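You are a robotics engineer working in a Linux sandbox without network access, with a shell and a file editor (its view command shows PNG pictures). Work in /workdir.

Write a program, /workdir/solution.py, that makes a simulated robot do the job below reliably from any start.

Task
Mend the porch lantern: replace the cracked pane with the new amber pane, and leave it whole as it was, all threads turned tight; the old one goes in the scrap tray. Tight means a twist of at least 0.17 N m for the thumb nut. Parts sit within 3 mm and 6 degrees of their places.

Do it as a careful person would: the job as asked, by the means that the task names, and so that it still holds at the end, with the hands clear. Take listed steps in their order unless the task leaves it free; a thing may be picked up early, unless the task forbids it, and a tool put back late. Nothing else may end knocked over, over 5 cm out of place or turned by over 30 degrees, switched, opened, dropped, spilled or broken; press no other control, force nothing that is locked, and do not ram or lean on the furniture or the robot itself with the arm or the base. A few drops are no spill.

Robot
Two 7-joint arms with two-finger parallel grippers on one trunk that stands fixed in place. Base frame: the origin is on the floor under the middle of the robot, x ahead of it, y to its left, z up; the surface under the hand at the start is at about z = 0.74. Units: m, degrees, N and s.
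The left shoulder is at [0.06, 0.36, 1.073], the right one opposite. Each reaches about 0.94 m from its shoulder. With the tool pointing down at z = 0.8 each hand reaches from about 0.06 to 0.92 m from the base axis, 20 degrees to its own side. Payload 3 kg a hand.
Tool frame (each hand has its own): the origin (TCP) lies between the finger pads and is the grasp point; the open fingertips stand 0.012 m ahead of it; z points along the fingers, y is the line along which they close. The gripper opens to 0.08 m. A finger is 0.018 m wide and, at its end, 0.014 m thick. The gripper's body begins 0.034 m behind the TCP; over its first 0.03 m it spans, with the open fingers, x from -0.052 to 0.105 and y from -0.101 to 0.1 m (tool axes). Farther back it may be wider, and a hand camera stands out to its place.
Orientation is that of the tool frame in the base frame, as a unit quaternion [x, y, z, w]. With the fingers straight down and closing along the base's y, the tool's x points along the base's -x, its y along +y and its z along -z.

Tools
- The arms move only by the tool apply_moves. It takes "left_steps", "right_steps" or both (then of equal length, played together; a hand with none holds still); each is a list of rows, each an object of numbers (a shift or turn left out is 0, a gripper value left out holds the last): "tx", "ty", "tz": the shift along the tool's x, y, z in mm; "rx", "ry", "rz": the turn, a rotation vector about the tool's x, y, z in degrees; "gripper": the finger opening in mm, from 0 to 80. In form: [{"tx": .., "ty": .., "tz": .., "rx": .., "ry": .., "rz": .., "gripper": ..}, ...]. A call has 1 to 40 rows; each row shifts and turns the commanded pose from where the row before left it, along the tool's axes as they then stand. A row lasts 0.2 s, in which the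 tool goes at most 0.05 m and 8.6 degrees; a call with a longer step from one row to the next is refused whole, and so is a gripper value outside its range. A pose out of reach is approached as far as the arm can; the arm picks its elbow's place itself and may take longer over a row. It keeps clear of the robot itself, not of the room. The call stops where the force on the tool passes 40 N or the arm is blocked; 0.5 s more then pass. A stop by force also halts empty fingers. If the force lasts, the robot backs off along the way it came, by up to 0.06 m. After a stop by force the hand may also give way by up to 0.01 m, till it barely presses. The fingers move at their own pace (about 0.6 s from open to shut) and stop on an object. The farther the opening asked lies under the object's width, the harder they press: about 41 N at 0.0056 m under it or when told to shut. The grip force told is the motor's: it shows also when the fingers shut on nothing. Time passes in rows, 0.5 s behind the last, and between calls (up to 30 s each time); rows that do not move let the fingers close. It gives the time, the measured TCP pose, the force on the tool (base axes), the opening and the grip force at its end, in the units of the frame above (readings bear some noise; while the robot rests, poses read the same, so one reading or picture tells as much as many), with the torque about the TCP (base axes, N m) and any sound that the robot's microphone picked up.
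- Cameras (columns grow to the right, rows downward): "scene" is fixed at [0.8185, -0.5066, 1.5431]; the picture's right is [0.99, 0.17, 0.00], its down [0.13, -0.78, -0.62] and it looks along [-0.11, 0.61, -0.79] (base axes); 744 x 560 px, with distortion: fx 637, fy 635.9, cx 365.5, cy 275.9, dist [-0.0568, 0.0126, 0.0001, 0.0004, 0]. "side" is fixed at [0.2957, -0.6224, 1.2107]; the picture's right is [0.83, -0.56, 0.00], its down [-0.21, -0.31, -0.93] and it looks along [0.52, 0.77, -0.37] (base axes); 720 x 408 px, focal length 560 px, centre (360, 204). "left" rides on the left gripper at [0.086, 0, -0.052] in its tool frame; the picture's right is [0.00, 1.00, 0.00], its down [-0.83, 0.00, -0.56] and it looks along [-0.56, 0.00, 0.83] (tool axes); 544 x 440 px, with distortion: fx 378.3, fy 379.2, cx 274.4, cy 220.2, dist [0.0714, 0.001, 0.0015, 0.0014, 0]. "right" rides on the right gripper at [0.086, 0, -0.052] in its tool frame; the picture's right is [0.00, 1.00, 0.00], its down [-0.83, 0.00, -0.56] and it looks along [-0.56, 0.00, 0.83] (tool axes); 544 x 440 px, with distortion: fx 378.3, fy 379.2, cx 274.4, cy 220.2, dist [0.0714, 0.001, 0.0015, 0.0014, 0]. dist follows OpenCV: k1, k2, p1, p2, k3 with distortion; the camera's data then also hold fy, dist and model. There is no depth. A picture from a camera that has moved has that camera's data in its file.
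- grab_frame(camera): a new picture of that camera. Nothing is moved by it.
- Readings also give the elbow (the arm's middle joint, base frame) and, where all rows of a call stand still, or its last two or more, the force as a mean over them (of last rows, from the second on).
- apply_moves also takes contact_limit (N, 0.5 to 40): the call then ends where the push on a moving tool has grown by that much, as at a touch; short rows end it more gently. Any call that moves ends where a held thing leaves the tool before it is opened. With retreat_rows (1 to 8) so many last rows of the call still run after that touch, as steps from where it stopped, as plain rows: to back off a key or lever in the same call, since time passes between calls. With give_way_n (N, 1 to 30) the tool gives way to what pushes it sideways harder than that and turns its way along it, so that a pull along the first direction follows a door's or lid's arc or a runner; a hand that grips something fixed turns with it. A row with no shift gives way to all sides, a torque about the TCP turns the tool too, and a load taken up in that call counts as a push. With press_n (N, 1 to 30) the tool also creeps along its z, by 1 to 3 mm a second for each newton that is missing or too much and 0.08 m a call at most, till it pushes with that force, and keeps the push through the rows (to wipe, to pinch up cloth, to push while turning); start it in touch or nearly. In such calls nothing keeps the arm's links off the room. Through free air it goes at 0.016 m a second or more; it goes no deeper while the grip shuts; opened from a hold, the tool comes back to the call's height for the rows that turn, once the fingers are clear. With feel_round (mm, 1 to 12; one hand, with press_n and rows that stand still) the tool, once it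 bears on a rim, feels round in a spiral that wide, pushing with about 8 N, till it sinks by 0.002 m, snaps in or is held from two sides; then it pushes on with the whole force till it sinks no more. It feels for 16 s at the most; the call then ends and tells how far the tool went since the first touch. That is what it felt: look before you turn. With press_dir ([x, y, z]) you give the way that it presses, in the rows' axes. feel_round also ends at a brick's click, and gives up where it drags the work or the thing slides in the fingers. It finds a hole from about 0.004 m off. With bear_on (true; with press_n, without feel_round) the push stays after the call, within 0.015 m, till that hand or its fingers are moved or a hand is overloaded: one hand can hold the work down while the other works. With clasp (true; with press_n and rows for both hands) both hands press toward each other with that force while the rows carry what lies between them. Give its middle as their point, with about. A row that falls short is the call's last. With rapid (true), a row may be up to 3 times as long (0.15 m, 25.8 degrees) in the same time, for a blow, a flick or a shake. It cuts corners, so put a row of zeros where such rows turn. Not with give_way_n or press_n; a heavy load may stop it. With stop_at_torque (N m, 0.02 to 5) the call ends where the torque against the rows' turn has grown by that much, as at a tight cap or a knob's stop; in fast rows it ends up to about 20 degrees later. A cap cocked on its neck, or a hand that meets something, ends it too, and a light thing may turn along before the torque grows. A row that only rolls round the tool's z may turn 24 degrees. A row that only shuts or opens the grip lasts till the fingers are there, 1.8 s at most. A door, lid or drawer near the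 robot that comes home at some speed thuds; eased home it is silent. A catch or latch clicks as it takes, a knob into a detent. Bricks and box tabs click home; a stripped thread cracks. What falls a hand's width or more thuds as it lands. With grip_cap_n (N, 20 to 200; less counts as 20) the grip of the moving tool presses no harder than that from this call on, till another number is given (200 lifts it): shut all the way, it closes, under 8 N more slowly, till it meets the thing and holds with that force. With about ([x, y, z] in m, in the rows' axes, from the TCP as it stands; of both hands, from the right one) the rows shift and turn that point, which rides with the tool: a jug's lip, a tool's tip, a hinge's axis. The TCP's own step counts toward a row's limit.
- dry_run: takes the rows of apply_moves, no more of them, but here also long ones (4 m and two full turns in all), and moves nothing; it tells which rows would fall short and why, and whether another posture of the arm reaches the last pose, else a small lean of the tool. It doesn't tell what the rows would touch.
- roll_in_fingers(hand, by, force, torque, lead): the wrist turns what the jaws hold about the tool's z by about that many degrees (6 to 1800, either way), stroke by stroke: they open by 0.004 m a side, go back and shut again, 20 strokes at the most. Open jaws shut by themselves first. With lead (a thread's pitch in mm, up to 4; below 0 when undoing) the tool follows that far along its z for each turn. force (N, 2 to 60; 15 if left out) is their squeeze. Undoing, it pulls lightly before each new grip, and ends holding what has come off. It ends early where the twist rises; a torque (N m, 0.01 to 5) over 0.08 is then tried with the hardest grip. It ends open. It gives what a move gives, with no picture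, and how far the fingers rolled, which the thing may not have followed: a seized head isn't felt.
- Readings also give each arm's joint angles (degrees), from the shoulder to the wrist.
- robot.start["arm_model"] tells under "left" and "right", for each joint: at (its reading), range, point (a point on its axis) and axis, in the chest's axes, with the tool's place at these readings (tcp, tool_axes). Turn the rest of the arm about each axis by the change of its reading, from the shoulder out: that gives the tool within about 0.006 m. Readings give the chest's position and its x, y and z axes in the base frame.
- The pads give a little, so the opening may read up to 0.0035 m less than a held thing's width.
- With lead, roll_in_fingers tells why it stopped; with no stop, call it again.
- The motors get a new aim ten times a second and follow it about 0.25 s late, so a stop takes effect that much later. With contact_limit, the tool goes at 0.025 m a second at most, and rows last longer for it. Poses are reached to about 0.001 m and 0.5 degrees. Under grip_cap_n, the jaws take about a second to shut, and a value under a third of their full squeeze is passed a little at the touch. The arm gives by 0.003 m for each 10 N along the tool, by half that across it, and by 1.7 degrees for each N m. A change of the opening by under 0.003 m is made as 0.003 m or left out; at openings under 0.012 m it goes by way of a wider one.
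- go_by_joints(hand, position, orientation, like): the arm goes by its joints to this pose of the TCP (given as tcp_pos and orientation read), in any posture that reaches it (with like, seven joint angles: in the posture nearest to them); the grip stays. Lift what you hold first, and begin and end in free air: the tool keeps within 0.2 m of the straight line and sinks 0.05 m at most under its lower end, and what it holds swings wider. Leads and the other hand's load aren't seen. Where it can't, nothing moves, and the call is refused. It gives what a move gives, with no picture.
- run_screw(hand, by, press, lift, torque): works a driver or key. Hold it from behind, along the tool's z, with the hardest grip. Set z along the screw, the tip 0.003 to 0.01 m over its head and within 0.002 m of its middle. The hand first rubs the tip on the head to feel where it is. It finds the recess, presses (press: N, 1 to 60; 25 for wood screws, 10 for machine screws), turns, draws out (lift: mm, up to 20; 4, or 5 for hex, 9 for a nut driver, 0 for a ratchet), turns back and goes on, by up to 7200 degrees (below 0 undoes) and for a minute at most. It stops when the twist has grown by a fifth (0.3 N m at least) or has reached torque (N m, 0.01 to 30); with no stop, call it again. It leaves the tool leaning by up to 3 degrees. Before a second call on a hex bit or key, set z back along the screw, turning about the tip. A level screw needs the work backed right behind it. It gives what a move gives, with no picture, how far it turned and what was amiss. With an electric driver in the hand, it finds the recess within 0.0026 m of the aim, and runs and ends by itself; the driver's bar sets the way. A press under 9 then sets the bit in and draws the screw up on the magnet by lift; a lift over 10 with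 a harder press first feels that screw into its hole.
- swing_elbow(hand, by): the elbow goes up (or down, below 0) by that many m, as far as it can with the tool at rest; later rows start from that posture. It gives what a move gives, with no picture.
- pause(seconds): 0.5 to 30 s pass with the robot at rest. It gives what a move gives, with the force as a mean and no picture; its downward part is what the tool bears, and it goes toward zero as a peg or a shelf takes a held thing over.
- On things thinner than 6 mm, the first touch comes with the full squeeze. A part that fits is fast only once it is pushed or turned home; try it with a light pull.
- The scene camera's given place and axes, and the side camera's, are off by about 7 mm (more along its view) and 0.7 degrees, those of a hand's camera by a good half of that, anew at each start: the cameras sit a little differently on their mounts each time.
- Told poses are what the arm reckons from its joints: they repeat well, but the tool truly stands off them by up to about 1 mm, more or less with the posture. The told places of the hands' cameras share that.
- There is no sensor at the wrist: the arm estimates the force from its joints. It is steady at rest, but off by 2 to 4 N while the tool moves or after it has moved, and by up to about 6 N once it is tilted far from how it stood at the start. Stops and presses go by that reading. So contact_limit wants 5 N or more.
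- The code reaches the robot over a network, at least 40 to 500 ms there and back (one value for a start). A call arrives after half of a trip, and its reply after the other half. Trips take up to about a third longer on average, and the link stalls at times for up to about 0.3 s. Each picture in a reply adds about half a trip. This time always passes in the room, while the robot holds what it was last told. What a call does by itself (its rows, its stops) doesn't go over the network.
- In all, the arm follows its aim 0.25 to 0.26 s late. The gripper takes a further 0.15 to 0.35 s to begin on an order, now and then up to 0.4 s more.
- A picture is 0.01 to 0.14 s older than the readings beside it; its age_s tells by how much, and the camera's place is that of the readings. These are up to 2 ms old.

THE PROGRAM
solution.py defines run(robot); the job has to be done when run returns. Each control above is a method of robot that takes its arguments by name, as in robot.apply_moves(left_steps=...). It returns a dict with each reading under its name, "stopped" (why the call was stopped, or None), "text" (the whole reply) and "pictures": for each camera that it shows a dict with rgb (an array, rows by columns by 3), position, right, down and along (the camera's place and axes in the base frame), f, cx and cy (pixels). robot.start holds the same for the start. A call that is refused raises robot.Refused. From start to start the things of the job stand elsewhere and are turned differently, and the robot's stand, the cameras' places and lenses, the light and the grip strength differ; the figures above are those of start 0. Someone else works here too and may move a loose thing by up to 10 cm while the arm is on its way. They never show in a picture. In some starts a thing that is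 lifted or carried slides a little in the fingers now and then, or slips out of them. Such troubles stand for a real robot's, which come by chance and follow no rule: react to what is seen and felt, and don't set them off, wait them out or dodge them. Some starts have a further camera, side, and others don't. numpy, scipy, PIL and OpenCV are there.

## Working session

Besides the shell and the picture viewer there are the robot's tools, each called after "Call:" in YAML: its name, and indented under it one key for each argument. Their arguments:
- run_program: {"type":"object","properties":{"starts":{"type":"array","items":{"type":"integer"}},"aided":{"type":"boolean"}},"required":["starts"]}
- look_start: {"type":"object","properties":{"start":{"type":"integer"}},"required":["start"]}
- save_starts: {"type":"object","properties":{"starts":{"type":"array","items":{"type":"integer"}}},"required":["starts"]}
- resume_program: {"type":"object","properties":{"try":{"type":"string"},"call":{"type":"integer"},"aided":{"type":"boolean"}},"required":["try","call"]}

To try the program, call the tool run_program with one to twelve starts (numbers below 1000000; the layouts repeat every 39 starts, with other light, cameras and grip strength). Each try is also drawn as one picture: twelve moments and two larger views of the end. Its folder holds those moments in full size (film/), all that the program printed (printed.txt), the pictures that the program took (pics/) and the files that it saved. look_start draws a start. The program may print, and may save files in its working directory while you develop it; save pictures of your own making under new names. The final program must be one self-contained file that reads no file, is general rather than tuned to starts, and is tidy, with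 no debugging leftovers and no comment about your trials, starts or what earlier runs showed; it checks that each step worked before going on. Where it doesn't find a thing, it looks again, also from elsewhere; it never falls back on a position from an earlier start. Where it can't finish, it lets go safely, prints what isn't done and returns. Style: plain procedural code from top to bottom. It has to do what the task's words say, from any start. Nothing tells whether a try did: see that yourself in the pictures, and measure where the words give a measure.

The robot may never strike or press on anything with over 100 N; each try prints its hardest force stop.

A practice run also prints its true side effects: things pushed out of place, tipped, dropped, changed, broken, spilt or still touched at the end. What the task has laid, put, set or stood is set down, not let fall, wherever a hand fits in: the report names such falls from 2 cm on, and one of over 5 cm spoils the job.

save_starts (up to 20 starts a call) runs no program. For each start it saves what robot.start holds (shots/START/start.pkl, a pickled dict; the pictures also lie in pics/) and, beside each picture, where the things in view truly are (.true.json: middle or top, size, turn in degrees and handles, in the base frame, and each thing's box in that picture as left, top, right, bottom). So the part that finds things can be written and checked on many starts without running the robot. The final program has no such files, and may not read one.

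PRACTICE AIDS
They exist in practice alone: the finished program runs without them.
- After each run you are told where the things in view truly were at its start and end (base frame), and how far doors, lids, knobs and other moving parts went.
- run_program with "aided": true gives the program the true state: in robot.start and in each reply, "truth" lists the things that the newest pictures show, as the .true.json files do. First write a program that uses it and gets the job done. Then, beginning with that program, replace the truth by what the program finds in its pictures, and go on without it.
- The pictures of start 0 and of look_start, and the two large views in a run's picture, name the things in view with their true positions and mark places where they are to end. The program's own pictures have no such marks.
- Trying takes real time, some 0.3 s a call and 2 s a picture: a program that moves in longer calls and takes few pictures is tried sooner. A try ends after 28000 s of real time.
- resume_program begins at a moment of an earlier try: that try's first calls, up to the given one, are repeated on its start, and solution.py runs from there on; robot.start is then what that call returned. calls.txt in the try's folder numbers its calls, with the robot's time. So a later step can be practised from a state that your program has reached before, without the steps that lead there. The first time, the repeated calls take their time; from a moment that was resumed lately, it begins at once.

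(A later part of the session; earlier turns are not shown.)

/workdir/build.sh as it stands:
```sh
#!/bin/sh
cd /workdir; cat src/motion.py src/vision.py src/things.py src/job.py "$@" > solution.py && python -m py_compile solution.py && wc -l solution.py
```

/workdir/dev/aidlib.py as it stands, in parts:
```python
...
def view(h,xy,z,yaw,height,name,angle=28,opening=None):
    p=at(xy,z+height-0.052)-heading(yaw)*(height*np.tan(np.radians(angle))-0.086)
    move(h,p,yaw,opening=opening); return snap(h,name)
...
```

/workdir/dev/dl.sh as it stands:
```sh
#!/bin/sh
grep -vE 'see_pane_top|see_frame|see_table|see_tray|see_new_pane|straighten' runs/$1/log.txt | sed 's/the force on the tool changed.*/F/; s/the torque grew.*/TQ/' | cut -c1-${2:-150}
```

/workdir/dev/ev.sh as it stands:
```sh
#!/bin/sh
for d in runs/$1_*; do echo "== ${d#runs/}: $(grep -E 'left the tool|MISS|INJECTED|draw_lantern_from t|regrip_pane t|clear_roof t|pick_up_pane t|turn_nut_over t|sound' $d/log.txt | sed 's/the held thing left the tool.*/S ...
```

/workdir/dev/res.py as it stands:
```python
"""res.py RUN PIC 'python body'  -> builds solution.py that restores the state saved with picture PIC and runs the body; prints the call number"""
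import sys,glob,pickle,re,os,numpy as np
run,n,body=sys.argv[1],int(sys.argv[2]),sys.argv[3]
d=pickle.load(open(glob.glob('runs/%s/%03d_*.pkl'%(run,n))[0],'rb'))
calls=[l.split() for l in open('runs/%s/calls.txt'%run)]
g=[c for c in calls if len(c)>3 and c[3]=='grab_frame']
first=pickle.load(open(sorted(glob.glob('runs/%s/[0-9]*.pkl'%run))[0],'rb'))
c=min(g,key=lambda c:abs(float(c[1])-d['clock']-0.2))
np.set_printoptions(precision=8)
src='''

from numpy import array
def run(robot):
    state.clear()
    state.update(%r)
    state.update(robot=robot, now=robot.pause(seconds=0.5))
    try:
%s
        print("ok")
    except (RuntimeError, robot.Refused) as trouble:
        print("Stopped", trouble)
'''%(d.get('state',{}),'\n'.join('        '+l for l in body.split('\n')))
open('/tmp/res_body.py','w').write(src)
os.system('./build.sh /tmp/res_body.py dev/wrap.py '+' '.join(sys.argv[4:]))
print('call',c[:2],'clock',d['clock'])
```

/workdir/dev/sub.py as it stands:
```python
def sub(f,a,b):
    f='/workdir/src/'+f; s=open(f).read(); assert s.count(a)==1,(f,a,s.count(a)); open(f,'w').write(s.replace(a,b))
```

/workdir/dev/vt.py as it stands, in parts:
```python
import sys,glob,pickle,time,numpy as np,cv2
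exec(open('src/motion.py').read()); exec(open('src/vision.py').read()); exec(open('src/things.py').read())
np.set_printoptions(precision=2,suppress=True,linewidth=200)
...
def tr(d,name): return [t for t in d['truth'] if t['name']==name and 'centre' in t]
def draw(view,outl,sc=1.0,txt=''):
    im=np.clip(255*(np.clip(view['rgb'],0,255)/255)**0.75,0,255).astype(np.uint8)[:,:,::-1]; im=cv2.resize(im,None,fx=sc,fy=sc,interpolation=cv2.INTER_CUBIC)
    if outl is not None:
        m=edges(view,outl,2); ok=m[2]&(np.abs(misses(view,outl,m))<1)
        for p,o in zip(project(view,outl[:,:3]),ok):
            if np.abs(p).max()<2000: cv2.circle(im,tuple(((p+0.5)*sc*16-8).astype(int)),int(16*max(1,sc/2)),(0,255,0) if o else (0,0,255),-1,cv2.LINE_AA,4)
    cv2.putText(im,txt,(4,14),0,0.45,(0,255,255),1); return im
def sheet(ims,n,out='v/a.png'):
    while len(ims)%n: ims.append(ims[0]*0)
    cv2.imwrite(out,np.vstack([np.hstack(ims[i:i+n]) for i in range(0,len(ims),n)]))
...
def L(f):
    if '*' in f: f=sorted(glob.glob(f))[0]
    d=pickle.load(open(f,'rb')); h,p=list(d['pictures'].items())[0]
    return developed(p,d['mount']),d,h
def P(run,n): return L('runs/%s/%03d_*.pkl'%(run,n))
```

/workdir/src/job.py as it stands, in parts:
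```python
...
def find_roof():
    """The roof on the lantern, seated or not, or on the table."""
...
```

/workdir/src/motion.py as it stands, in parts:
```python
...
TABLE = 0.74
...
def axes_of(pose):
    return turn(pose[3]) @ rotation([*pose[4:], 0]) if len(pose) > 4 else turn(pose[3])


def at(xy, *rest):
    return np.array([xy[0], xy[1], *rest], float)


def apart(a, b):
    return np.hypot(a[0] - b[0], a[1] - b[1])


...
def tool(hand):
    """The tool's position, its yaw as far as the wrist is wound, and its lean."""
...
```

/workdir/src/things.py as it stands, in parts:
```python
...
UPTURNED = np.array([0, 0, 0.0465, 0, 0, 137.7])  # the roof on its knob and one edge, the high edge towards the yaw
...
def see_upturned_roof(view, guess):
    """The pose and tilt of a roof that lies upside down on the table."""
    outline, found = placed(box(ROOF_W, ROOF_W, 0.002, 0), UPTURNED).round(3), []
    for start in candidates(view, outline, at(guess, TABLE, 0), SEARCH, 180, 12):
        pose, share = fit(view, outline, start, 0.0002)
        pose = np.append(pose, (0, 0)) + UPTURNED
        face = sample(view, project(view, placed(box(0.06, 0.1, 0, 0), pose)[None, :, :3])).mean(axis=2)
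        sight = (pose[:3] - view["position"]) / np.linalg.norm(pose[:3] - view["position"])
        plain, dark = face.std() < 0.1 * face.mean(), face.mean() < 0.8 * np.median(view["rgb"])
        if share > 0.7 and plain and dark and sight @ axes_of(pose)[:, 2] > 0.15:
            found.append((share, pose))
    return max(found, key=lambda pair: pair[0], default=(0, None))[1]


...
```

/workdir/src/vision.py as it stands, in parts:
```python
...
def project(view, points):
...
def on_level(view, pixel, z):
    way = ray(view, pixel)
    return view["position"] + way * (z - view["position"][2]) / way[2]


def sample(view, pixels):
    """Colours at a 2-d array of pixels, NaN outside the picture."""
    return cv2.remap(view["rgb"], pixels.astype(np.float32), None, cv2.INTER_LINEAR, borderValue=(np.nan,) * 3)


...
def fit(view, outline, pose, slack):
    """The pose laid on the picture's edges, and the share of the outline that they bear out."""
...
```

View /workdir/v/a.png

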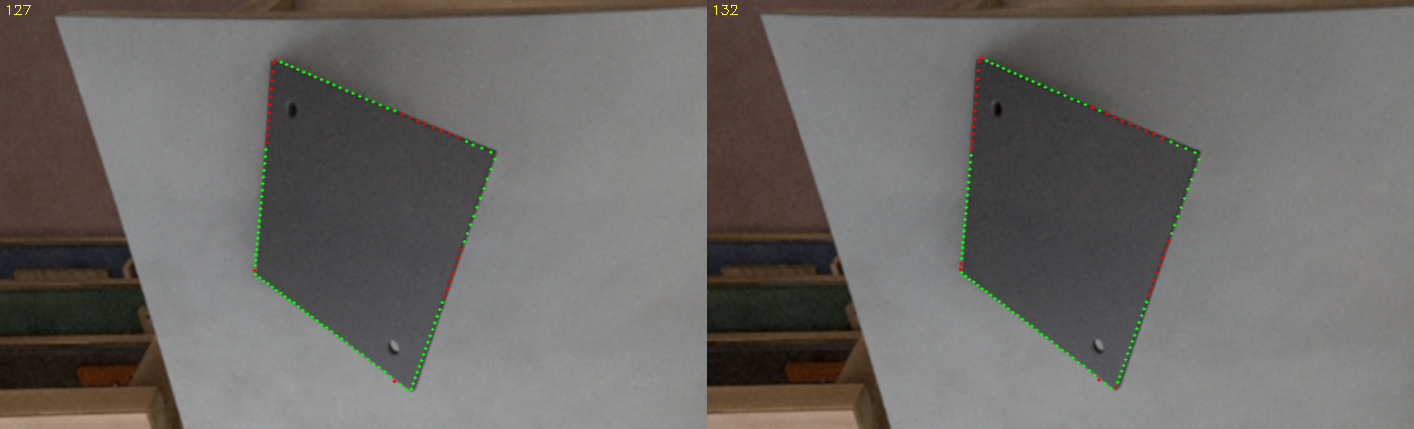

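```bash
cd /workdir && python3 - <<'E'
exec(open('dev/sub.py').read())
sub('things.py','''        pose, share = fit(view, outline, start, 0.0002)
        pose = np.append(pose, (0, 0)) + UPTURNED''','''        pose, share = fit(view, outline, start, 0.002)
        pose = np.append(pose, (0, 0)) + UPTURNED''')
sub('things.py','''        plain, dark = face.std() < 0.1 * face.mean(), face.mean() < 0.8 * np.median(view["rgb"])
        if share > 0.7 and plain and dark and sight @ axes_of(pose)[:, 2] > 0.15:''','''        plain, dark = face.std() < 0.2 * face.mean(), face.mean() < 0.75 * np.percentile(view["rgb"], 75)
        if share > 0.85 and plain and dark and sight @ axes_of(pose)[:, 2] > 0.2:''')
E
cat > /tmp/t3.py <<'E'
exec(open('dev/vt.py').read())
import random
ok=miss=0
for f in sorted(glob.glob('runs/07[5689]_*/*find_roof.pkl')+glob.glob('runs/070_start103/*find_roof.pkl')):
    v,d,h=L(f); T=tr(d,'lantern roof')
    if not T or T[0]['tilt']<100: continue
    c=np.array(T[0]['centre']); px=project(v,c)
    g=at(c[:2]+(0.04,-0.03),TABLE,0)
    p=see_upturned_roof(v,g)
    inside=40<px[0]<504 and 40<px[1]<290
    if p is not None and apart(p,c)<0.025: ok+=1
    elif p is not None: print('WRONG',f,p,c)
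    elif inside: miss+=1; print('miss',f[5:24],px.astype(int),end='; ')
print(ok,miss)
random.seed(2)
fs=[f for f in glob.glob('runs/06[08]_*/*.pkl') if any(k in f for k in('find_roof','free_place','find_nut','find_loose','lies_in','put_lantern'))]
for f in random.sample(fs,60):
    v,d,h=L(f); g=at(on_level(v,(274,220),TABLE),TABLE,0); T=tr(d,'lantern roof')
    p=see_upturned_roof(v,g)
    if p is not None: print('FALSE',f,p)
E
timeout 570 python3 /tmp/t3.py
```

```text
miss 070_start103/071_fi [131 236]; miss 070_start103/078_fi [251 275]; miss 075_start117/001_fi [ 90 197]; miss 075_start117/002_fi [171 270]; miss 075_start117/006_fi [170 269]; miss 075_start117/007_fi [103 148]; miss 075_start117/011_fi [341 271]; miss 076_start117/002_fi [171 269]; miss 076_start117/006_fi [170 269]; miss 076_start117/007_fi [102 148]; miss 079_start117/014_fi [ 51 162]; miss 079_start117/058_fi [44 85]; miss 079_start117/062_fi [48 86]; miss 079_start117/066_fi [284  81]; miss 079_start117/081_fi [ 63 213]; miss 079_start117/082_fi [144 276]; miss 079_start117/086_fi [145 277]; miss 079_start117/087_fi [ 67 124]; miss 079_start117/090_fi [315 274]; miss 079_start117/091_fi [121 187]; miss 079_start117/134_fi [139 254]; 30 21
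```

```bash
cd /workdir && python3 dev/res.py 071_start117 95 "$(sed 's/SEED/6/; s/rng.uniform(0.0,0.085)/rng.uniform(0.05,0.13)/' /tmp/body2.txt)"
```

```text
1733 solution.py
call ['488', '1144.7'] clock 1144.2
```

Call:
resume_program:
  try: "071_start117"
  call: 488
  aided: true

```text
start 117: the program ran to its end; ended at 3353 s after 911 calls; force stops 0; side effects: lantern roof on the floor; lantern frame was pushed out of place; lantern roof was dropped, not set down; picture: runs/080_start117/film.png
truly, at the start (base frame, m): amber pane middle [0.752, 0.181, 0.807], turned 36.0 degrees; amber pane middle [0.728, -0.001, 0.817], turned 0.0 degrees; amber pane middle [0.728, 0.091, 0.817], turned -180.0 degrees; lantern roof middle [0.728, 0.045, 0.905], turned -90.0 degrees; thumb nut middle [0.682, 0.091, 0.889], turned -90.0 degrees; thumb nut middle [0.774, -0.001, 0.889], turned -90.0 degrees; cracked pane middle [0.682, 0.045, 0.817], turned -90.0 degrees; scrap tray top [0.768, -0.101, 0.744], turned 95.0 degrees; stop peg middle [0.708, 0.468, 0.767], turned -90.0 degrees; aluminum fence middle [0.748, 0.417, 0.766], turned 0.0 degrees; pine blank middle [0.748, 0.333, 0.749], turned 0.0 degrees; star knob middle [0.62, 0.545, 0.752], turned 90.0 degrees; scrap tray middle [0.768, -0.101, 0.752], turned 95.0 degrees; peg holder middle [0.748, 0.44, 0.75], turned -90.0 degrees; pane stand middle [0.75, 0.184, 0.755], turned 36.0 degrees
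truly, at the end (base frame, m): amber pane middle [0.543, 0.127, 0.817], turned -92.0 degrees; amber pane middle [0.497, 0.175, 0.817], turned 178.0 degrees; amber pane middle [0.451, 0.129, 0.817], turned -91.0 degrees; amber pane middle [0.495, 0.082, 0.817], turned -2.0 degrees; lantern roof middle [-0.027, -0.34, 0.026], turned 73.0 degrees; thumb nut middle [0.482, 0.266, 0.747], turned 180.0 degrees; thumb nut middle [0.423, 0.225, 0.747], turned -158.0 degrees; cracked pane middle [0.79, -0.136, 0.745], turned 117.0 degrees; scrap tray top [0.775, -0.142, 0.744], turned 116.0 degrees; lantern frame middle [0.497, 0.128, 0.815], turned 88.0 degrees
Stopped the roof is not to be seen
clock 3352.6 pics 205 cpu 411
```

```bash
cd /workdir && sh dev/dl.sh 080_start117 130 | grep -E "DROP|ON|MISS|left the|draw_|turn_roof|put_roof"; sh dev/dl.sh 080_start117 130 | tail -42 | grep -v "None"
```

```text
DROP 0 0.093 1 [(np.float64(0.245), 0.766, 138)]
 > turn_roof_over t1216 [0.4047 -0.1925 0.7862 -176.6 0.0000 137.7] [0.4136 -0.1591]
  > draw_lantern_from t1216 [0.4047 -0.1925 0.7862 -176.6 0.0000 137.7] (0,90,180,270)
 > turn_roof_over t1260 [0.4049 -0.1923 0.7863 -176.6 0.0000 137.7] [0.4136 -0.1591]
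DROP 1 0.08 -1 [(np.float64(0.23), 0.766, 138)]
> put_roof_on t1436
 > draw_lantern_from t1446 [0.4645 -0.0403 0.7400 -7.8] (0,90,180,270)
  > turn_roof_over t1516 [0.5831 -0.1648 0.7869 -26.3 0.0000 137.7] [0.4136 -0.1591]
   ! t1553 r [0.4134 -0.1598 0.8694] y75 w0.0 the held thing left the tool; the commanded pose is 
  > turn_roof_over t1668 [0.5658 -0.2094 0.7865 169.8 0.0000 137.7] [0.4136 -0.1591]
ON
DROP 2 0.101 1 [(np.float64(0.231), 0.766, 138)]
 > draw_lantern_from t1947 [0.4507 -0.0684 0.7400 1.8989] (0,90,180,270)
 > turn_roof_over t2012 [0.5573 -0.1951 0.7866 183.7 0.0000 137.7] [0.4136 -0.1591]
DROP 3 0.104 -1 [(np.float64(0.157), 0.767, 0)]
> put_roof_on t2192
 > draw_lantern_from t2203 [0.3943 -0.0934 0.7400 150.9] (0,90,180,270)
ON
DROP 4 0.054 1 [(np.float64(0.029), 0.91, 8)]
! t2490 r [0.4269 -0.1312 0.9597] y64 w0.023 the held thing left the tool; the commanded pose is 
DROP 5 0.128 -1 [(np.float64(0.166), 0.767, 0)]
> put_roof_on t2498
 > draw_lantern_from t2509 [0.4283 -0.1228 0.7400 194.7] (0,90,180,270)
ON
  ! t2621 r [0.4366 -0.0768 0.9598] y74 w0.0 the held thing left the tool; the commanded pose is 
DROP 6 0.113 -1 [(np.float64(0.136), 0.776, 8)]
 > draw_lantern_from t2759 [0.4429 -0.0929 0.7400 168.6] (0,90,180,270)
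DROP 7 0.118 -1 [(np.float64(0.141), 0.767, 0)]
> put_roof_on t2907
 > draw_lantern_from t2917 [0.4377 -0.0998 0.7400 173.2] (0,90,180,270)
ON
  ! t3025 r [0.4631 0.0152 0.9598] y74 w0.0 the held thing left the tool; the commanded pose is 
 > turn_roof_over t3048 [0.4674 -0.1169 0.7921 110.5 0.0000 137.7] [0.4136 -0.1591]
DROP 8 0.1 1 [(np.float64(0.637), 0.026, 138)]
 > draw_lantern_from t3236 [0.4515 -0.0685 0.7400 83.2] (0,90,180,270)
  ! t3133 r [0.4141 -0.1588 0.7786] y74 w0.0327 F
 set_down #184 True
 see_roof #185 [0.4128 -0.1590 0.7400 83.2] q0.84 T:roof d[-1.2, 1.0] z0.767 y-7 t0
 see_roof #186 [0.4133 -0.1589 0.7401 83.2] q0.80 T:roof d[-0.7, 1.1] z0.767 y-7 t0
grasp ok t3162 [0.4976 0.1760 0.8600] w0.0025
see_roof #190 [0.4131 -0.1588 0.7400 83.2] q0.82 T:roof d[-0.9, 1.2] z0.767 y-7 t0
see_roof #191 [0.4131 -0.1589 0.7401 83.1] q0.84 T:roof d[-0.9, 1.1] z0.767 y-7 t0
see_roof #192 [0.4135 -0.1590 0.7403 83.2] q0.91 T:roof d[-0.5, 1.0] z0.767 y-7 t0
grasp ok t3207 [0.4134 -0.1588 0.7791] w0.0331
DROP 8 0.1 1 [(np.float64(0.637), 0.026, 138)]
> park_roof t3226 [0.4136 -0.1591]
 > draw_lantern_from t3236 [0.4515 -0.0685 0.7400 83.2] (0,90,180,270)
  grasp ok t3262 [0.4945 0.0744 0.8591] w0.0023
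```

```bash
cd /workdir && cat dev/inject2.py; cp -r src src_v080; ./build.sh dev/wrap.py dev/inject2.py
```

```text
# ---- development: open the fingers at random points of a carry, to practise the recovery ----
_play2=play; _R={'rng':None,'n':{'pane':0,'nut':0,'roof':0}}
_RATE={'pane':1.0,'nut':0.35,'roof':0.9}
def play(hand,rows,**o):
    f=sys._getframe(1); names=set()
    while f: names.add(f.f_code.co_name); f=f.f_back
    if _R['rng'] is None: _R['rng']=np.random.default_rng(int(state['robot'].start['pictures']['scene']['rgb'].sum())+int(time.time()))
    w=reading(hand,'gripper_width'); rng=_R['rng']
    if holding(hand) and not {'move_lantern','draw_lantern_from','withdraw','regrip_nut'}&names and 'press_n' not in o:
        kind='pane' if w<0.006 else 'nut' if w<0.029 else 'roof'
        way=sum(np.linalg.norm([r.get(k,0) for k in('tx','ty','tz')]) for r in rows)/1000
        if way>0.015 and _R['n'][kind]<2 and tool(hand)[0][2]+0.0>0.75 and rng.random()<1-np.exp(-_RATE[kind]*way):
            n=int(rng.integers(len(rows))); rows=[dict(r) for r in rows[:n+2]]; rows[n]['gripper']=w*1000+11
            _R['n'][kind]+=1; _play2(hand,rows+[{},{}]); state['shut'][hand]=False
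            log('INJECTED',kind,'t%.0f'%state['now']['clock'],_fmt(tool(hand)[0])); return True
    return _play2(hand,rows,**o)
1712 solution.py
```

Call:
run_program:
  starts: [131,132,133,134,135,136,137,138,139,140,141,142]
  aided: true

```text
start 131: the program ran to its end; ended at 1262 s after 735 calls; force stops 0; side effects: none; picture: runs/081_start131/film.png
truly, at the start (base frame, m): amber pane middle [0.754, 0.197, 0.807], turned 10.0 degrees; amber pane middle [0.678, -0.001, 0.817], turned 0.0 degrees; amber pane middle [0.678, 0.091, 0.817], turned -180.0 degrees; lantern roof middle [0.678, 0.045, 0.905], turned -90.0 degrees; thumb nut middle [0.632, 0.091, 0.889], turned -90.0 degrees; thumb nut middle [0.724, -0.001, 0.889], turned -90.0 degrees; cracked pane middle [0.632, 0.045, 0.817], turned -90.0 degrees; scrap tray top [0.708, -0.19, 0.744], turned -90.0 degrees; scrap tray middle [0.708, -0.19, 0.752], turned -90.0 degrees; pine blank middle [0.698, 0.333, 0.749], turned 0.0 degrees; lantern frame middle [0.678, 0.045, 0.815], turned -90.0 degrees; aluminum fence middle [0.698, 0.417, 0.766], turned 0.0 degrees; pane stand middle [0.754, 0.2, 0.755], turned 10.0 degrees; stop peg middle [0.658, 0.468, 0.767], turned -90.0 degrees; lantern leaflet middle [0.907, -0.099, 0.873], turned -91.0 degrees
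truly, at the end (base frame, m): amber pane middle [0.632, 0.046, 0.817], turned 90.0 degrees; lantern roof middle [0.678, 0.046, 0.905], turned -90.0 degrees; thumb nut middle [0.632, 0.092, 0.889], turned 76.0 degrees; thumb nut middle [0.724, 0.0, 0.889], turned 53.0 degrees; cracked pane middle [0.725, -0.191, 0.745], turned 90.0 degrees; scrap tray top [0.708, -0.19, 0.744], turned -90.0 degrees
The lantern is mended.
clock 1261.5 pics 124 cpu 78

start 132: the program ran to its end; ended at 1322 s after 713 calls; force stops 0; side effects: none; picture: runs/081_start132/film.png
truly, at the start (base frame, m): amber pane middle [0.677, 0.212, 0.807], turned -2.0 degrees; amber pane middle [0.678, -0.001, 0.817], turned 0.0 degrees; amber pane middle [0.678, 0.091, 0.817], turned -180.0 degrees; lantern roof middle [0.678, 0.045, 0.905], turned -90.0 degrees; thumb nut middle [0.632, 0.091, 0.889], turned -90.0 degrees; thumb nut middle [0.724, -0.001, 0.889], turned -90.0 degrees; cracked pane middle [0.632, 0.045, 0.817], turned -90.0 degrees; scrap tray top [0.708, -0.19, 0.744], turned -90.0 degrees; scrap tray middle [0.708, -0.19, 0.752], turned -90.0 degrees; pane stand middle [0.678, 0.215, 0.755], turned -2.0 degrees; pine blank middle [0.698, 0.333, 0.749], turned 0.0 degrees; lantern frame middle [0.678, 0.045, 0.815], turned -90.0 degrees; aluminum fence middle [0.698, 0.417, 0.766], turned 0.0 degrees
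truly, at the end (base frame, m): amber pane middle [0.631, 0.046, 0.817], turned 90.0 degrees; amber pane middle [0.677, 0.092, 0.817], turned 180.0 degrees; lantern roof middle [0.677, 0.045, 0.905], turned -90.0 degrees; thumb nut middle [0.631, 0.091, 0.889], turned 62.0 degrees; thumb nut middle [0.723, -0.001, 0.889], turned 35.0 degrees; cracked pane middle [0.725, -0.191, 0.745], turned 90.0 degrees; scrap tray top [0.708, -0.19, 0.744], turned -90.0 degrees; stop peg middle [0.658, 0.468, 0.767], turned -90.0 degrees
The lantern is mended.
clock 1321.7 pics 115 cpu 73

start 133: the program ran to its end; ended at 1477 s after 756 calls; force stops 0; side effects: none; picture: runs/081_start133/film.png
truly, at the start (base frame, m): amber pane middle [0.594, 0.219, 0.807], turned 4.0 degrees; amber pane middle [0.678, -0.001, 0.817], turned 0.0 degrees; amber pane middle [0.678, 0.091, 0.817], turned -180.0 degrees; lantern roof middle [0.678, 0.045, 0.905], turned -90.0 degrees; thumb nut middle [0.632, 0.091, 0.889], turned -90.0 degrees; thumb nut middle [0.724, -0.001, 0.889], turned -90.0 degrees; cracked pane middle [0.632, 0.045, 0.817], turned -90.0 degrees; scrap tray top [0.708, -0.19, 0.744], turned -90.0 degrees; pane stand middle [0.593, 0.222, 0.755], turned 4.0 degrees; aluminum fence middle [0.698, 0.417, 0.766], turned 0.0 degrees; pine blank middle [0.698, 0.333, 0.749], turned 0.0 degrees; stop peg middle [0.658, 0.468, 0.767], turned -90.0 degrees; scrap tray middle [0.708, -0.19, 0.752], turned -90.0 degrees; peg holder middle [0.698, 0.44, 0.75], turned -90.0 degrees; stop peg middle [0.738, 0.468, 0.767], turned -90.0 degrees; lantern frame middle [0.678, 0.045, 0.815], turned -90.0 degrees
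truly, at the end (base frame, m): amber pane middle [0.632, 0.046, 0.817], turned -90.0 degrees; amber pane middle [0.678, 0.092, 0.817], turned 180.0 degrees; lantern roof middle [0.678, 0.046, 0.905], turned -90.0 degrees; thumb nut middle [0.632, 0.092, 0.889], turned 85.0 degrees; thumb nut middle [0.724, 0.0, 0.889], turned 54.0 degrees; cracked pane middle [0.725, -0.19, 0.745], turned 90.0 degrees; scrap tray top [0.708, -0.19, 0.744], turned -90.0 degrees; star knob middle [0.57, 0.545, 0.752], turned 90.0 degrees; stop peg middle [0.658, 0.468, 0.767], turned -90.0 degrees
The lantern is mended.
clock 1477.2 pics 127 cpu 77

start 134: the program ran to its end; ended at 810 s after 396 calls; force stops 0; side effects: lantern frame was pushed out of place; picture: runs/081_start134/film.png
truly, at the start (base frame, m): amber pane middle [0.793, 0.333, 0.807], turned -4.0 degrees; amber pane middle [0.678, 0.099, 0.817], turned 0.0 degrees; amber pane middle [0.678, 0.191, 0.817], turned -180.0 degrees; lantern roof middle [0.678, 0.145, 0.905], turned -90.0 degrees; thumb nut middle [0.632, 0.191, 0.889], turned -90.0 degrees; thumb nut middle [0.724, 0.099, 0.889], turned -90.0 degrees; cracked pane middle [0.632, 0.145, 0.817], turned -90.0 degrees; scrap tray top [0.708, -0.09, 0.744], turned -90.0 degrees; scrap tray middle [0.708, -0.09, 0.752], turned -90.0 degrees; lantern leaflet middle [0.925, -0.017, 0.873], turned -86.0 degrees
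truly, at the end (base frame, m): amber pane middle [0.793, 0.332, 0.807], turned -4.0 degrees; amber pane middle [0.445, 0.145, 0.817], turned -178.0 degrees; amber pane middle [0.4, 0.098, 0.817], turned -88.0 degrees; amber pane middle [0.448, 0.053, 0.817], turned 1.0 degrees; lantern roof middle [0.363, -0.087, 0.767], turned 92.0 degrees; thumb nut middle [0.436, 0.311, 0.747], turned 179.0 degrees; thumb nut middle [0.416, 0.383, 0.747], turned -176.0 degrees; cracked pane middle [0.725, -0.092, 0.745], turned 90.0 degrees; scrap tray top [0.708, -0.09, 0.744], turned -90.0 degrees; aluminum fence middle [0.698, 0.517, 0.766], turned 0.0 degrees
Stopped, as the dropped pane is not to be seen. Not done: fit new pane, put roof on, put nuts on, put lantern back
clock 809.7 pics 82 cpu 64

start 135: the program ran to its end; ended at 2758 s after 1250 calls; force stops 0; side effects: none; picture: runs/081_start135/film.png
truly, at the start (base frame, m): amber pane middle [0.775, 0.282, 0.807], turned -29.0 degrees; amber pane middle [0.678, 0.049, 0.817], turned 0.0 degrees; amber pane middle [0.678, 0.141, 0.817], turned -180.0 degrees; lantern roof middle [0.678, 0.095, 0.905], turned -90.0 degrees; thumb nut middle [0.632, 0.141, 0.889], turned -90.0 degrees; thumb nut middle [0.724, 0.049, 0.889], turned -90.0 degrees; cracked pane middle [0.632, 0.095, 0.817], turned -90.0 degrees; scrap tray top [0.708, -0.14, 0.744], turned -90.0 degrees; scrap tray middle [0.708, -0.14, 0.752], turned -90.0 degrees; lantern frame middle [0.678, 0.095, 0.815], turned -90.0 degrees; lantern leaflet middle [0.924, -0.072, 0.873], turned -92.0 degrees; pine blank middle [0.698, 0.383, 0.749], turned 0.0 degrees
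truly, at the end (base frame, m): amber pane middle [0.632, 0.095, 0.817], turned -90.0 degrees; amber pane middle [0.678, 0.049, 0.817], turned 0.0 degrees; lantern roof middle [0.679, 0.096, 0.905], turned -90.0 degrees; thumb nut middle [0.724, 0.05, 0.889], turned 145.0 degrees; thumb nut middle [0.632, 0.141, 0.889], turned -164.0 degrees; cracked pane middle [0.725, -0.141, 0.745], turned 90.0 degrees; scrap tray top [0.708, -0.14, 0.744], turned -90.0 degrees
The lantern is mended.
clock 2758.0 pics 224 cpu 124

start 136: the program ran to its end; ended at 1254 s after 716 calls; force stops 0; side effects: none; picture: runs/081_start136/film.png
truly, at the start (base frame, m): amber pane middle [0.695, 0.287, 0.807], turned -14.0 degrees; amber pane middle [0.678, 0.099, 0.817], turned 0.0 degrees; amber pane middle [0.678, 0.191, 0.817], turned -180.0 degrees; lantern roof middle [0.678, 0.145, 0.905], turned -90.0 degrees; thumb nut middle [0.632, 0.191, 0.889], turned -90.0 degrees; thumb nut middle [0.724, 0.099, 0.889], turned -90.0 degrees; cracked pane middle [0.632, 0.145, 0.817], turned -90.0 degrees; scrap tray top [0.708, -0.09, 0.744], turned -90.0 degrees; pane stand middle [0.696, 0.29, 0.755], turned -14.0 degrees; lantern frame middle [0.678, 0.145, 0.815], turned -90.0 degrees; scrap tray middle [0.708, -0.09, 0.752], turned -90.0 degrees; pine blank middle [0.698, 0.433, 0.749], turned 0.0 degrees; lantern leaflet middle [0.919, -0.021, 0.873], turned -93.0 degrees; aluminum fence middle [0.698, 0.517, 0.766], turned 0.0 degrees; stop peg middle [0.658, 0.568, 0.767], turned -90.0 degrees
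truly, at the end (base frame, m): amber pane middle [0.632, 0.145, 0.817], turned 91.0 degrees; lantern roof middle [0.678, 0.146, 0.905], turned -90.0 degrees; thumb nut middle [0.631, 0.192, 0.889], turned 85.0 degrees; thumb nut middle [0.724, 0.1, 0.889], turned 74.0 degrees; cracked pane middle [0.725, -0.09, 0.745], turned 90.0 degrees; scrap tray top [0.708, -0.09, 0.744], turned -90.0 degrees; star knob middle [0.57, 0.645, 0.752], turned 90.0 degrees; stop peg middle [0.658, 0.568, 0.767], turned -90.0 degrees; aluminum fence middle [0.698, 0.517, 0.766], turned 0.0 degrees
The lantern is mended.
clock 1253.9 pics 116 cpu 81

start 137: the program ran to its end; ended at 665 s after 300 calls; force stops 0; side effects: lantern frame was pushed out of place; picture: runs/081_start137/film.png
truly, at the start (base frame, m): amber pane middle [0.594, 0.19, 0.807], turned 7.0 degrees; amber pane middle [0.678, -0.051, 0.817], turned 0.0 degrees; amber pane middle [0.678, 0.041, 0.817], turned -180.0 degrees; lantern roof middle [0.678, -0.005, 0.905], turned -90.0 degrees; thumb nut middle [0.632, 0.041, 0.889], turned -90.0 degrees; thumb nut middle [0.724, -0.051, 0.889], turned -90.0 degrees; cracked pane middle [0.632, -0.005, 0.817], turned -90.0 degrees; scrap tray top [0.708, -0.24, 0.744], turned -90.0 degrees; pane stand middle [0.594, 0.193, 0.755], turned 7.0 degrees; aluminum fence middle [0.698, 0.367, 0.766], turned 0.0 degrees; pine blank middle [0.698, 0.283, 0.749], turned 0.0 degrees; stop peg middle [0.658, 0.418, 0.767], turned -90.0 degrees; peg holder middle [0.698, 0.39, 0.75], turned -90.0 degrees; stop peg middle [0.738, 0.418, 0.767], turned -90.0 degrees; scrap tray middle [0.708, -0.24, 0.752], turned -90.0 degrees; lantern frame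 middle [0.678, -0.005, 0.815], turned -90.0 degrees
truly, at the end (base frame, m): amber pane middle [0.594, 0.19, 0.807], turned 7.0 degrees; amber pane middle [0.438, 0.126, 0.817], turned -178.0 degrees; amber pane middle [0.394, 0.078, 0.817], turned -88.0 degrees; amber pane middle [0.442, 0.032, 0.817], turned 2.0 degrees; lantern roof middle [0.346, -0.285, 0.766], turned -72.0 degrees; thumb nut middle [0.431, 0.215, 0.747], turned -178.0 degrees; thumb nut middle [0.38, 0.148, 0.747], turned -155.0 degrees; cracked pane middle [0.486, 0.08, 0.817], turned 92.0 degrees; scrap tray top [0.708, -0.24, 0.744], turned -90.0 degrees; star knob middle [0.57, 0.495, 0.752], turned 90.0 degrees
Stopped, as the roof is not to be seen. Not done: take roof off, scrap old pane, fit new pane, put roof on, put nuts on, put lantern back
clock 665.3 pics 64 cpu 106

start 138: the program ran to its end; ended at 1364 s after 725 calls; force stops 0; side effects: none; picture: runs/081_start138/film.png
truly, at the start (base frame, m): amber pane middle [0.781, 0.274, 0.807], turned 23.0 degrees; amber pane middle [0.728, 0.049, 0.817], turned 0.0 degrees; amber pane middle [0.728, 0.141, 0.817], turned -180.0 degrees; lantern roof middle [0.728, 0.095, 0.905], turned -90.0 degrees; thumb nut middle [0.682, 0.141, 0.889], turned -90.0 degrees; thumb nut middle [0.774, 0.049, 0.889], turned -90.0 degrees; cracked pane middle [0.682, 0.095, 0.817], turned -90.0 degrees; scrap tray top [0.758, -0.14, 0.744], turned -90.0 degrees; scrap tray middle [0.758, -0.14, 0.752], turned -90.0 degrees; lantern frame middle [0.728, 0.095, 0.815], turned -90.0 degrees; stop peg middle [0.708, 0.518, 0.767], turned -90.0 degrees; aluminum fence middle [0.748, 0.467, 0.766], turned 0.0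 degrees
truly, at the end (base frame, m): amber pane middle [0.683, 0.096, 0.817], turned 90.0 degrees; amber pane middle [0.729, 0.142, 0.817], turned 180.0 degrees; lantern roof middle [0.729, 0.095, 0.905], turned -90.0 degrees; thumb nut middle [0.683, 0.142, 0.889], turned 101.0 degrees; thumb nut middle [0.774, 0.049, 0.889], turned 56.0 degrees; cracked pane middle [0.775, -0.139, 0.745], turned 90.0 degrees; scrap tray top [0.758, -0.14, 0.744], turned -90.0 degrees; star knob middle [0.62, 0.595, 0.752], turned 90.0 degrees
The lantern is mended.
clock 1364.3 pics 120 cpu 78

start 139: the program ran to its end; ended at 1914 s after 1005 calls; force stops 0; side effects: none; picture: runs/081_start139/film.png
truly, at the start (base frame, m): amber pane middle [0.663, 0.271, 0.807], turned -32.0 degrees; amber pane middle [0.678, 0.049, 0.817], turned 0.0 degrees; amber pane middle [0.678, 0.141, 0.817], turned -180.0 degrees; lantern roof middle [0.678, 0.095, 0.905], turned -90.0 degrees; thumb nut middle [0.632, 0.141, 0.889], turned -90.0 degrees; thumb nut middle [0.724, 0.049, 0.889], turned -90.0 degrees; cracked pane middle [0.632, 0.095, 0.817], turned -90.0 degrees; scrap tray top [0.708, -0.14, 0.744], turned -90.0 degrees; pane stand middle [0.665, 0.273, 0.755], turned -32.0 degrees; aluminum fence middle [0.698, 0.467, 0.766], turned 0.0 degrees; pine blank middle [0.698, 0.383, 0.749], turned 0.0 degrees; stop peg middle [0.658, 0.518, 0.767], turned -90.0 degrees; peg holder middle [0.698, 0.49, 0.75], turned -90.0 degrees; stop peg middle [0.738, 0.518, 0.767], turned -90.0 degrees; lantern frame middle [0.678, 0.095, 0.815], turned -90.0 degrees; star knob middle [0.57, 0.595, 0.752], turned 90.0 degrees
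truly, at the end (base frame, m): amber pane middle [0.631, 0.094, 0.817], turned 90.0 degrees; amber pane middle [0.677, 0.141, 0.817], turned 180.0 degrees; lantern roof middle [0.677, 0.094, 0.905], turned -90.0 degrees; thumb nut middle [0.723, 0.048, 0.889], turned 101.0 degrees; thumb nut middle [0.631, 0.14, 0.889], turned 170.0 degrees; cracked pane middle [0.724, -0.157, 0.745], turned -85.0 degrees; scrap tray top [0.707, -0.149, 0.744], turned -85.0 degrees; star knob middle [0.57, 0.595, 0.752], turned 90.0 degrees
The lantern is mended.
clock 1913.8 pics 174 cpu 90

start 140: the program ran to its end; ended at 1721 s after 834 calls; force stops 0; side effects: none; picture: runs/081_start140/film.png
truly, at the start (base frame, m): amber pane middle [0.725, 0.192, 0.807], turned -15.0 degrees; amber pane middle [0.678, -0.051, 0.817], turned 0.0 degrees; amber pane middle [0.724, -0.005, 0.817], turned 90.0 degrees; amber pane middle [0.678, 0.041, 0.817], turned -180.0 degrees; lantern roof middle [0.678, -0.005, 0.905], turned -90.0 degrees; thumb nut middle [0.632, 0.041, 0.889], turned -90.0 degrees; thumb nut middle [0.724, -0.051, 0.889], turned -90.0 degrees; cracked pane middle [0.632, -0.005, 0.817], turned -90.0 degrees; scrap tray top [0.708, -0.24, 0.744], turned -90.0 degrees; scrap tray middle [0.708, -0.24, 0.752], turned -90.0 degrees; lantern frame middle [0.678, -0.005, 0.815], turned -90.0 degrees; pane stand middle [0.726, 0.195, 0.755], turned -15.0 degrees; pine blank middle [0.698, 0.283, 0.749], turned 0.0 degrees; aluminum fence middle [0.698, 0.367, 0.766], turned 0.0 degrees; stop peg middle [0.658, 0.418, 0.767], turned -90.0 degrees; peg holder middle [0.698, 0.39, 0.75], turned -90.0 degrees
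truly, at the end (base frame, m): amber pane middle [0.631, -0.006, 0.817], turned -91.0 degrees; amber pane middle [0.723, -0.008, 0.817], turned 89.0 degrees; amber pane middle [0.678, 0.04, 0.817], turned 179.0 degrees; lantern roof middle [0.677, -0.007, 0.905], turned -92.0 degrees; thumb nut middle [0.632, 0.04, 0.889], turned 92.0 degrees; thumb nut middle [0.722, -0.054, 0.889], turned 30.0 degrees; cracked pane middle [0.724, -0.245, 0.745], turned -88.0 degrees; scrap tray top [0.708, -0.244, 0.744], turned -88.0 degrees; star knob middle [0.57, 0.495, 0.752], turned 90.0 degrees
The lantern is mended.
clock 1720.4 pics 136 cpu 83

start 141: the program ran to its end; ended at 1591 s after 839 calls; force stops 0; side effects: none; picture: runs/081_start141/film.png
truly, at the start (base frame, m): amber pane middle [0.793, 0.115, 0.807], turned 23.0 degrees; amber pane middle [0.678, -0.101, 0.817], turned 0.0 degrees; amber pane middle [0.678, -0.009, 0.817], turned -180.0 degrees; lantern roof middle [0.678, -0.055, 0.905], turned -90.0 degrees; thumb nut middle [0.632, -0.009, 0.889], turned -90.0 degrees; thumb nut middle [0.724, -0.101, 0.889], turned -90.0 degrees; cracked pane middle [0.632, -0.055, 0.817], turned -90.0 degrees; scrap tray top [0.708, -0.29, 0.744], turned -90.0 degrees; lantern frame middle [0.678, -0.055, 0.815], turned -90.0 degrees; pine blank middle [0.698, 0.233, 0.749], turned 0.0 degrees; scrap tray middle [0.708, -0.29, 0.752], turned -90.0 degrees; aluminum fence middle [0.698, 0.317, 0.766], turned 0.0 degrees; pane stand middle [0.792, 0.118, 0.755], turned 23.0 degrees; stop peg middle [0.658, 0.368, 0.767], turned -90.0 degrees; peg holder middle [0.698, 0.34, 0.75], turned -90.0 degrees; stop peg middle [0.738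, 0.368, 0.767], turned -90.0 degrees
truly, at the end (base frame, m): amber pane middle [0.632, -0.055, 0.817], turned -90.0 degrees; amber pane middle [0.678, -0.101, 0.817], turned 0.0 degrees; lantern roof middle [0.678, -0.055, 0.905], turned -90.0 degrees; thumb nut middle [0.632, -0.01, 0.889], turned 89.0 degrees; thumb nut middle [0.724, -0.101, 0.889], turned 91.0 degrees; cracked pane middle [0.725, -0.289, 0.745], turned 90.0 degrees; scrap tray top [0.708, -0.29, 0.744], turned -90.0 degrees; star knob middle [0.57, 0.445, 0.752], turned 90.0 degrees
The lantern is mended.
clock 1590.8 pics 145 cpu 93

start 142: the program ran to its end; ended at 1253 s after 734 calls; force stops 0; side effects: none; picture: runs/081_start142/film.png
truly, at the start (base frame, m): amber pane middle [0.587, 0.176, 0.807], turned 33.0 degrees; amber pane middle [0.678, -0.001, 0.817], turned 0.0 degrees; amber pane middle [0.678, 0.091, 0.817], turned -180.0 degrees; lantern roof middle [0.678, 0.045, 0.905], turned -90.0 degrees; thumb nut middle [0.632, 0.091, 0.889], turned -90.0 degrees; thumb nut middle [0.724, -0.001, 0.889], turned -90.0 degrees; cracked pane middle [0.632, 0.045, 0.817], turned -90.0 degrees; scrap tray top [0.708, -0.19, 0.744], turned -90.0 degrees; pane stand middle [0.585, 0.178, 0.755], turned 33.0 degrees; pine blank middle [0.698, 0.333, 0.749], turned 0.0 degrees; aluminum fence middle [0.698, 0.417, 0.766], turned 0.0 degrees; scrap tray middle [0.708, -0.19, 0.752], turned -90.0 degrees; stop peg middle [0.658, 0.468, 0.767], turned -90.0 degrees; peg holder middle [0.698, 0.44, 0.75], turned -90.0 degrees; stop peg middle [0.738, 0.468, 0.767], turned -90.0 degrees; lantern leaflet middle [0.926, -0.103, 0.873], turned -95.0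 degrees
truly, at the end (base frame, m): amber pane middle [0.633, 0.046, 0.817], turned 90.0 degrees; amber pane middle [0.678, 0.0, 0.817], turned 0.0 degrees; lantern roof middle [0.679, 0.046, 0.905], turned -90.0 degrees; thumb nut middle [0.633, 0.092, 0.889], turned 83.0 degrees; thumb nut middle [0.725, 0.0, 0.889], turned 68.0 degrees; cracked pane middle [0.726, -0.189, 0.745], turned 90.0 degrees; scrap tray top [0.709, -0.19, 0.744], turned -90.0 degrees; star knob middle [0.57, 0.545, 0.752], turned 90.0 degrees; stop peg middle [0.658, 0.468, 0.767], turned -90.0 degrees
The lantern is mended.
clock 1253.1 pics 119 cpu 79
```

```bash
cd /workdir; sh dev/ev.sh 081 | cut -c1-420; sh dev/dl.sh 081_start134 130 | sed -n '/fit_new_pane/,$p' | head -30;  sh dev/dl.sh 081_start137 130 | sed -n '/park_roof/,$p' | grep -v "askew.*None" | head -40
```

```text
== 081_start131: INJECTED nut t437 [0.3762 0.2178 0.9601]; > clear_roof t439;INJECTED roof t482 [0.3624 -0.1603 0.9599];INJECTED roof t510 [0.3720 -0.1410 0.9601];
== 081_start132: 
== 081_start133: INJECTED pane t585 [0.4916 0.0270 1.0305];INJECTED pane t686 [0.5863 0.1294 0.9617]; > pick_up_pane t720 [0.5863 0.1294 0.9617] False;
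== 081_start134: INJECTED pane t668 [0.7924 0.3300 0.8798]; > pick_up_pane t712 [0.7924 0.3300 0.8798] False;
== 081_start135: INJECTED nut t536 [0.4441 0.2112 0.9596]; > clear_roof t539; ! t743 l [0.5748 0.0787 1.0275] y-89 w0.0 SLIP; > pick_up_pane t781 [0.5748 0.0787 1.0275] False; ! t999 r [0.4885 0.0722 1.0267] y91 w0.0 SLIP; > pick_up_pane t1027 [0.4885 0.0722 1.0267] False;INJECTED pane t1248 [0.4953 -0.2211 0.9092]; > pick_up_pane t1275 [0.4953 -0.2211 0.9092] False;INJECTED roof t1448 [0.4305 0.0472 0.9605];INJECTED
== 081_start136: INJECTED roof t501 [0.4463 0.1016 0.9327];
== 081_start137: INJECTED nut t494 [0.3802 0.1333 0.9598]; > clear_roof t497;INJECTED roof t538 [0.4086 -0.1012 0.9598]; > draw_lantern_from t550 [0.4085 -0.1016 0.7400 -178.3] (0,;
== 081_start138: INJECTED roof t542 [0.4128 -0.1116 0.8079];INJECTED pane t593 [0.5370 0.0740 0.9364];
== 081_start139:  ! t487 l [0.3950 0.1153 0.9601] y63 w0.0 SLIP; > clear_roof t490; grasp MISS t509 [0.4033 0.1020 0.9607] w0.04;INJECTED nut t543 [0.4232 0.1604 0.9601]; ! t662 r [0.5709 -0.0770 0.9449] y91 w0.0 SLIP; > pick_up_pane t678 [0.5709 -0.0770 0.9449] True;INJECTED pane t794 [0.4237 -0.3024 0.7969]; > pick_up_pane t814 [0.5209 -0.2113 0.9093] True; > turn_nut_over t1229 False;INJECTED nut t1231 [0.4998 0.3
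== 081_start140: INJECTED pane t654 [0.5665 -0.2145 0.9243]; > pick_up_pane t670 [0.5665 -0.2145 0.9243] True;INJECTED pane t847 [0.6494 0.0837 0.9669]; > pick_up_pane t879 [0.6494 0.0837 0.9669] False;INJECTED roof t1112 [0.3614 -0.2089 0.9085];
== 081_start141: INJECTED pane t635 [0.4872 -0.0467 1.0177]; > pick_up_pane t665 [0.4872 -0.0467 1.0177] False;INJECTED pane t867 [0.4361 -0.3996 0.8878]; > pick_up_pane t893 [0.5230 -0.3649 0.9095] False;
== 081_start142: INJECTED pane t557 [0.4935 0.0250 0.9996];
> fit_new_pane t633
 > take_new_pane t644
  grasp ok t666 [0.7932 0.3322 0.8429] w0.0024
INJECTED pane t668 [0.7924 0.3300 0.8798]
 take_new_pane #64 [0.0002 0.0003 0.0949]
 held_pane #64 None
  see_cracks #66 None
 pane_is_seated #66 False
 > fetch_pane t686 [0.7924 0.3300 0.8798] False
  see_cracks #69 None
  > pick_up_pane t712 [0.7924 0.3300 0.8798] False
   > find_loose_pane t720 [0.7924 0.3300 0.8798] False
    see_loose_panes #71 ()
    see_loose_panes #72 ([0.7933 0.3496 0.7412 -126.0 135.2 -7.5])
    see_loose_panes #73 ()
    see_loose_panes #74 ()
    see_loose_panes #75 ([0.7255 -0.0908 0.7453 -126.8 -127.8 -4.5])
    see_loose_panes #76 ([0.7263 -0.0906 0.7417 -127.7 -127.2 -0.5911])
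    see_cracks #76 0.09378
    see_loose_panes #77 ([0.7256 -0.0898 0.7451 -130.3 -129.3 4.3])
    see_loose_panes #78 ()
    see_loose_panes #79 ()
    see_loose_panes #80 ()
    see_loose_panes #81 ()
    see_loose_panes #82 ()
> withdraw t805
 > park_roof t520 [0.3623 -0.2092]
  see_roof #51 [0.4429 -0.0211 0.8778 -178.2] q0.91 T:roof d[-1.1, 0.9] z0.905 y92 t0
  see_roof #52 [0.4430 -0.0213 0.8780 -178.3] q0.86 T:roof d[-1.0, 0.7] z0.905 y92 t0
  grasp ok t534 [0.4435 -0.0211 0.9162] w0.0327
INJECTED roof t538 [0.4086 -0.1012 0.9598]
  set_down #52 False
  see_roof #53 None q0.40
  see_roof #54 None q0.59
  see_upturned_roof #54 None
  > draw_lantern_from t550 [0.4085 -0.1016 0.7400 -178.3] (0,90,180,270)
   grasp ok t565 [0.4413 0.0251 0.8590] w0.0023
  see_roof #57 None q0.26
  see_upturned_roof #57 None
  see_roof #58 None q0.29
  see_upturned_roof #58 None
  see_roof #59 None q0.27
  see_upturned_roof #59 None
  see_roof #60 None q0.34
  see_upturned_roof #60 None
  see_roof #61 None q0.56
  see_upturned_roof #61 None
  see_roof #62 None q0.47
  see_upturned_roof #62 None
  see_roof #63 None q0.52
  see_upturned_roof #63 None
  see_roof #64 None q0.28
  see_upturned_roof #64 None
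> withdraw t650
```

```bash
cd /workdir && python3 -c "
exec(open('dev/vt.py').read())
ims=[]
for r,n in (('081_start134',67),('081_start134',70),('081_start134',73),('081_start137',57),('081_start137',58),('081_start137',59),('081_start137',60),('081_start137',62)):
    v,d,h=P(r,n); ims.append(draw(v,None,0.7,r[-3:]+' '+str(n)+' '+h)); print(n,[(t['centre'],t['yaw'],t['tilt']) for t in tr(d,'amber pane')+tr(d,'pane stand') if t['centre'][0]>0.7], tool.__name__ and np.round(d[h+'_tcp_pos'],3))
sheet(ims,4)
"; grep -E "see_new_pane" runs/081_start134/log.txt
```

```text
67 [([0.793, 0.332, 0.807], -4.0, 5), ([0.793, 0.336, 0.755], -4.0, 0)] [0.76 0.33 1.05]
70 [([0.793, 0.332, 0.807], -4.0, 5)] [ 0.38 -0.27  0.96]
73 [([0.793, 0.332, 0.807], -4.0, 5), ([0.793, 0.336, 0.755], -4.0, 0)] [0.74 0.35 0.96]
57 [] [ 0.35 -0.1   0.96]
58 [] [ 0.3  -0.1   1.05]
59 [] [ 0.35 -0.19  1.05]
60 [] [ 0.12 -0.1   1.05]
62 [] [ 0.3  -0.3   1.05]
  see_new_pane #62 [0.7925 0.3305 0.8670 -4.0 -3.1] T:pane d[-0.5, -2.5] z0.807 y-4 t3
  see_new_pane #63 [0.7929 0.3314 0.8670 -4.4 -3.1] T:pane d[-0.1, -1.6] z0.807 y-4 t3
  see_new_pane #64 [0.7928 0.3312 0.8670 -4.4 -3.1] T:pane d[-0.2, -1.8] z0.807 y-4 t3
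 see_new_pane #67 None
```

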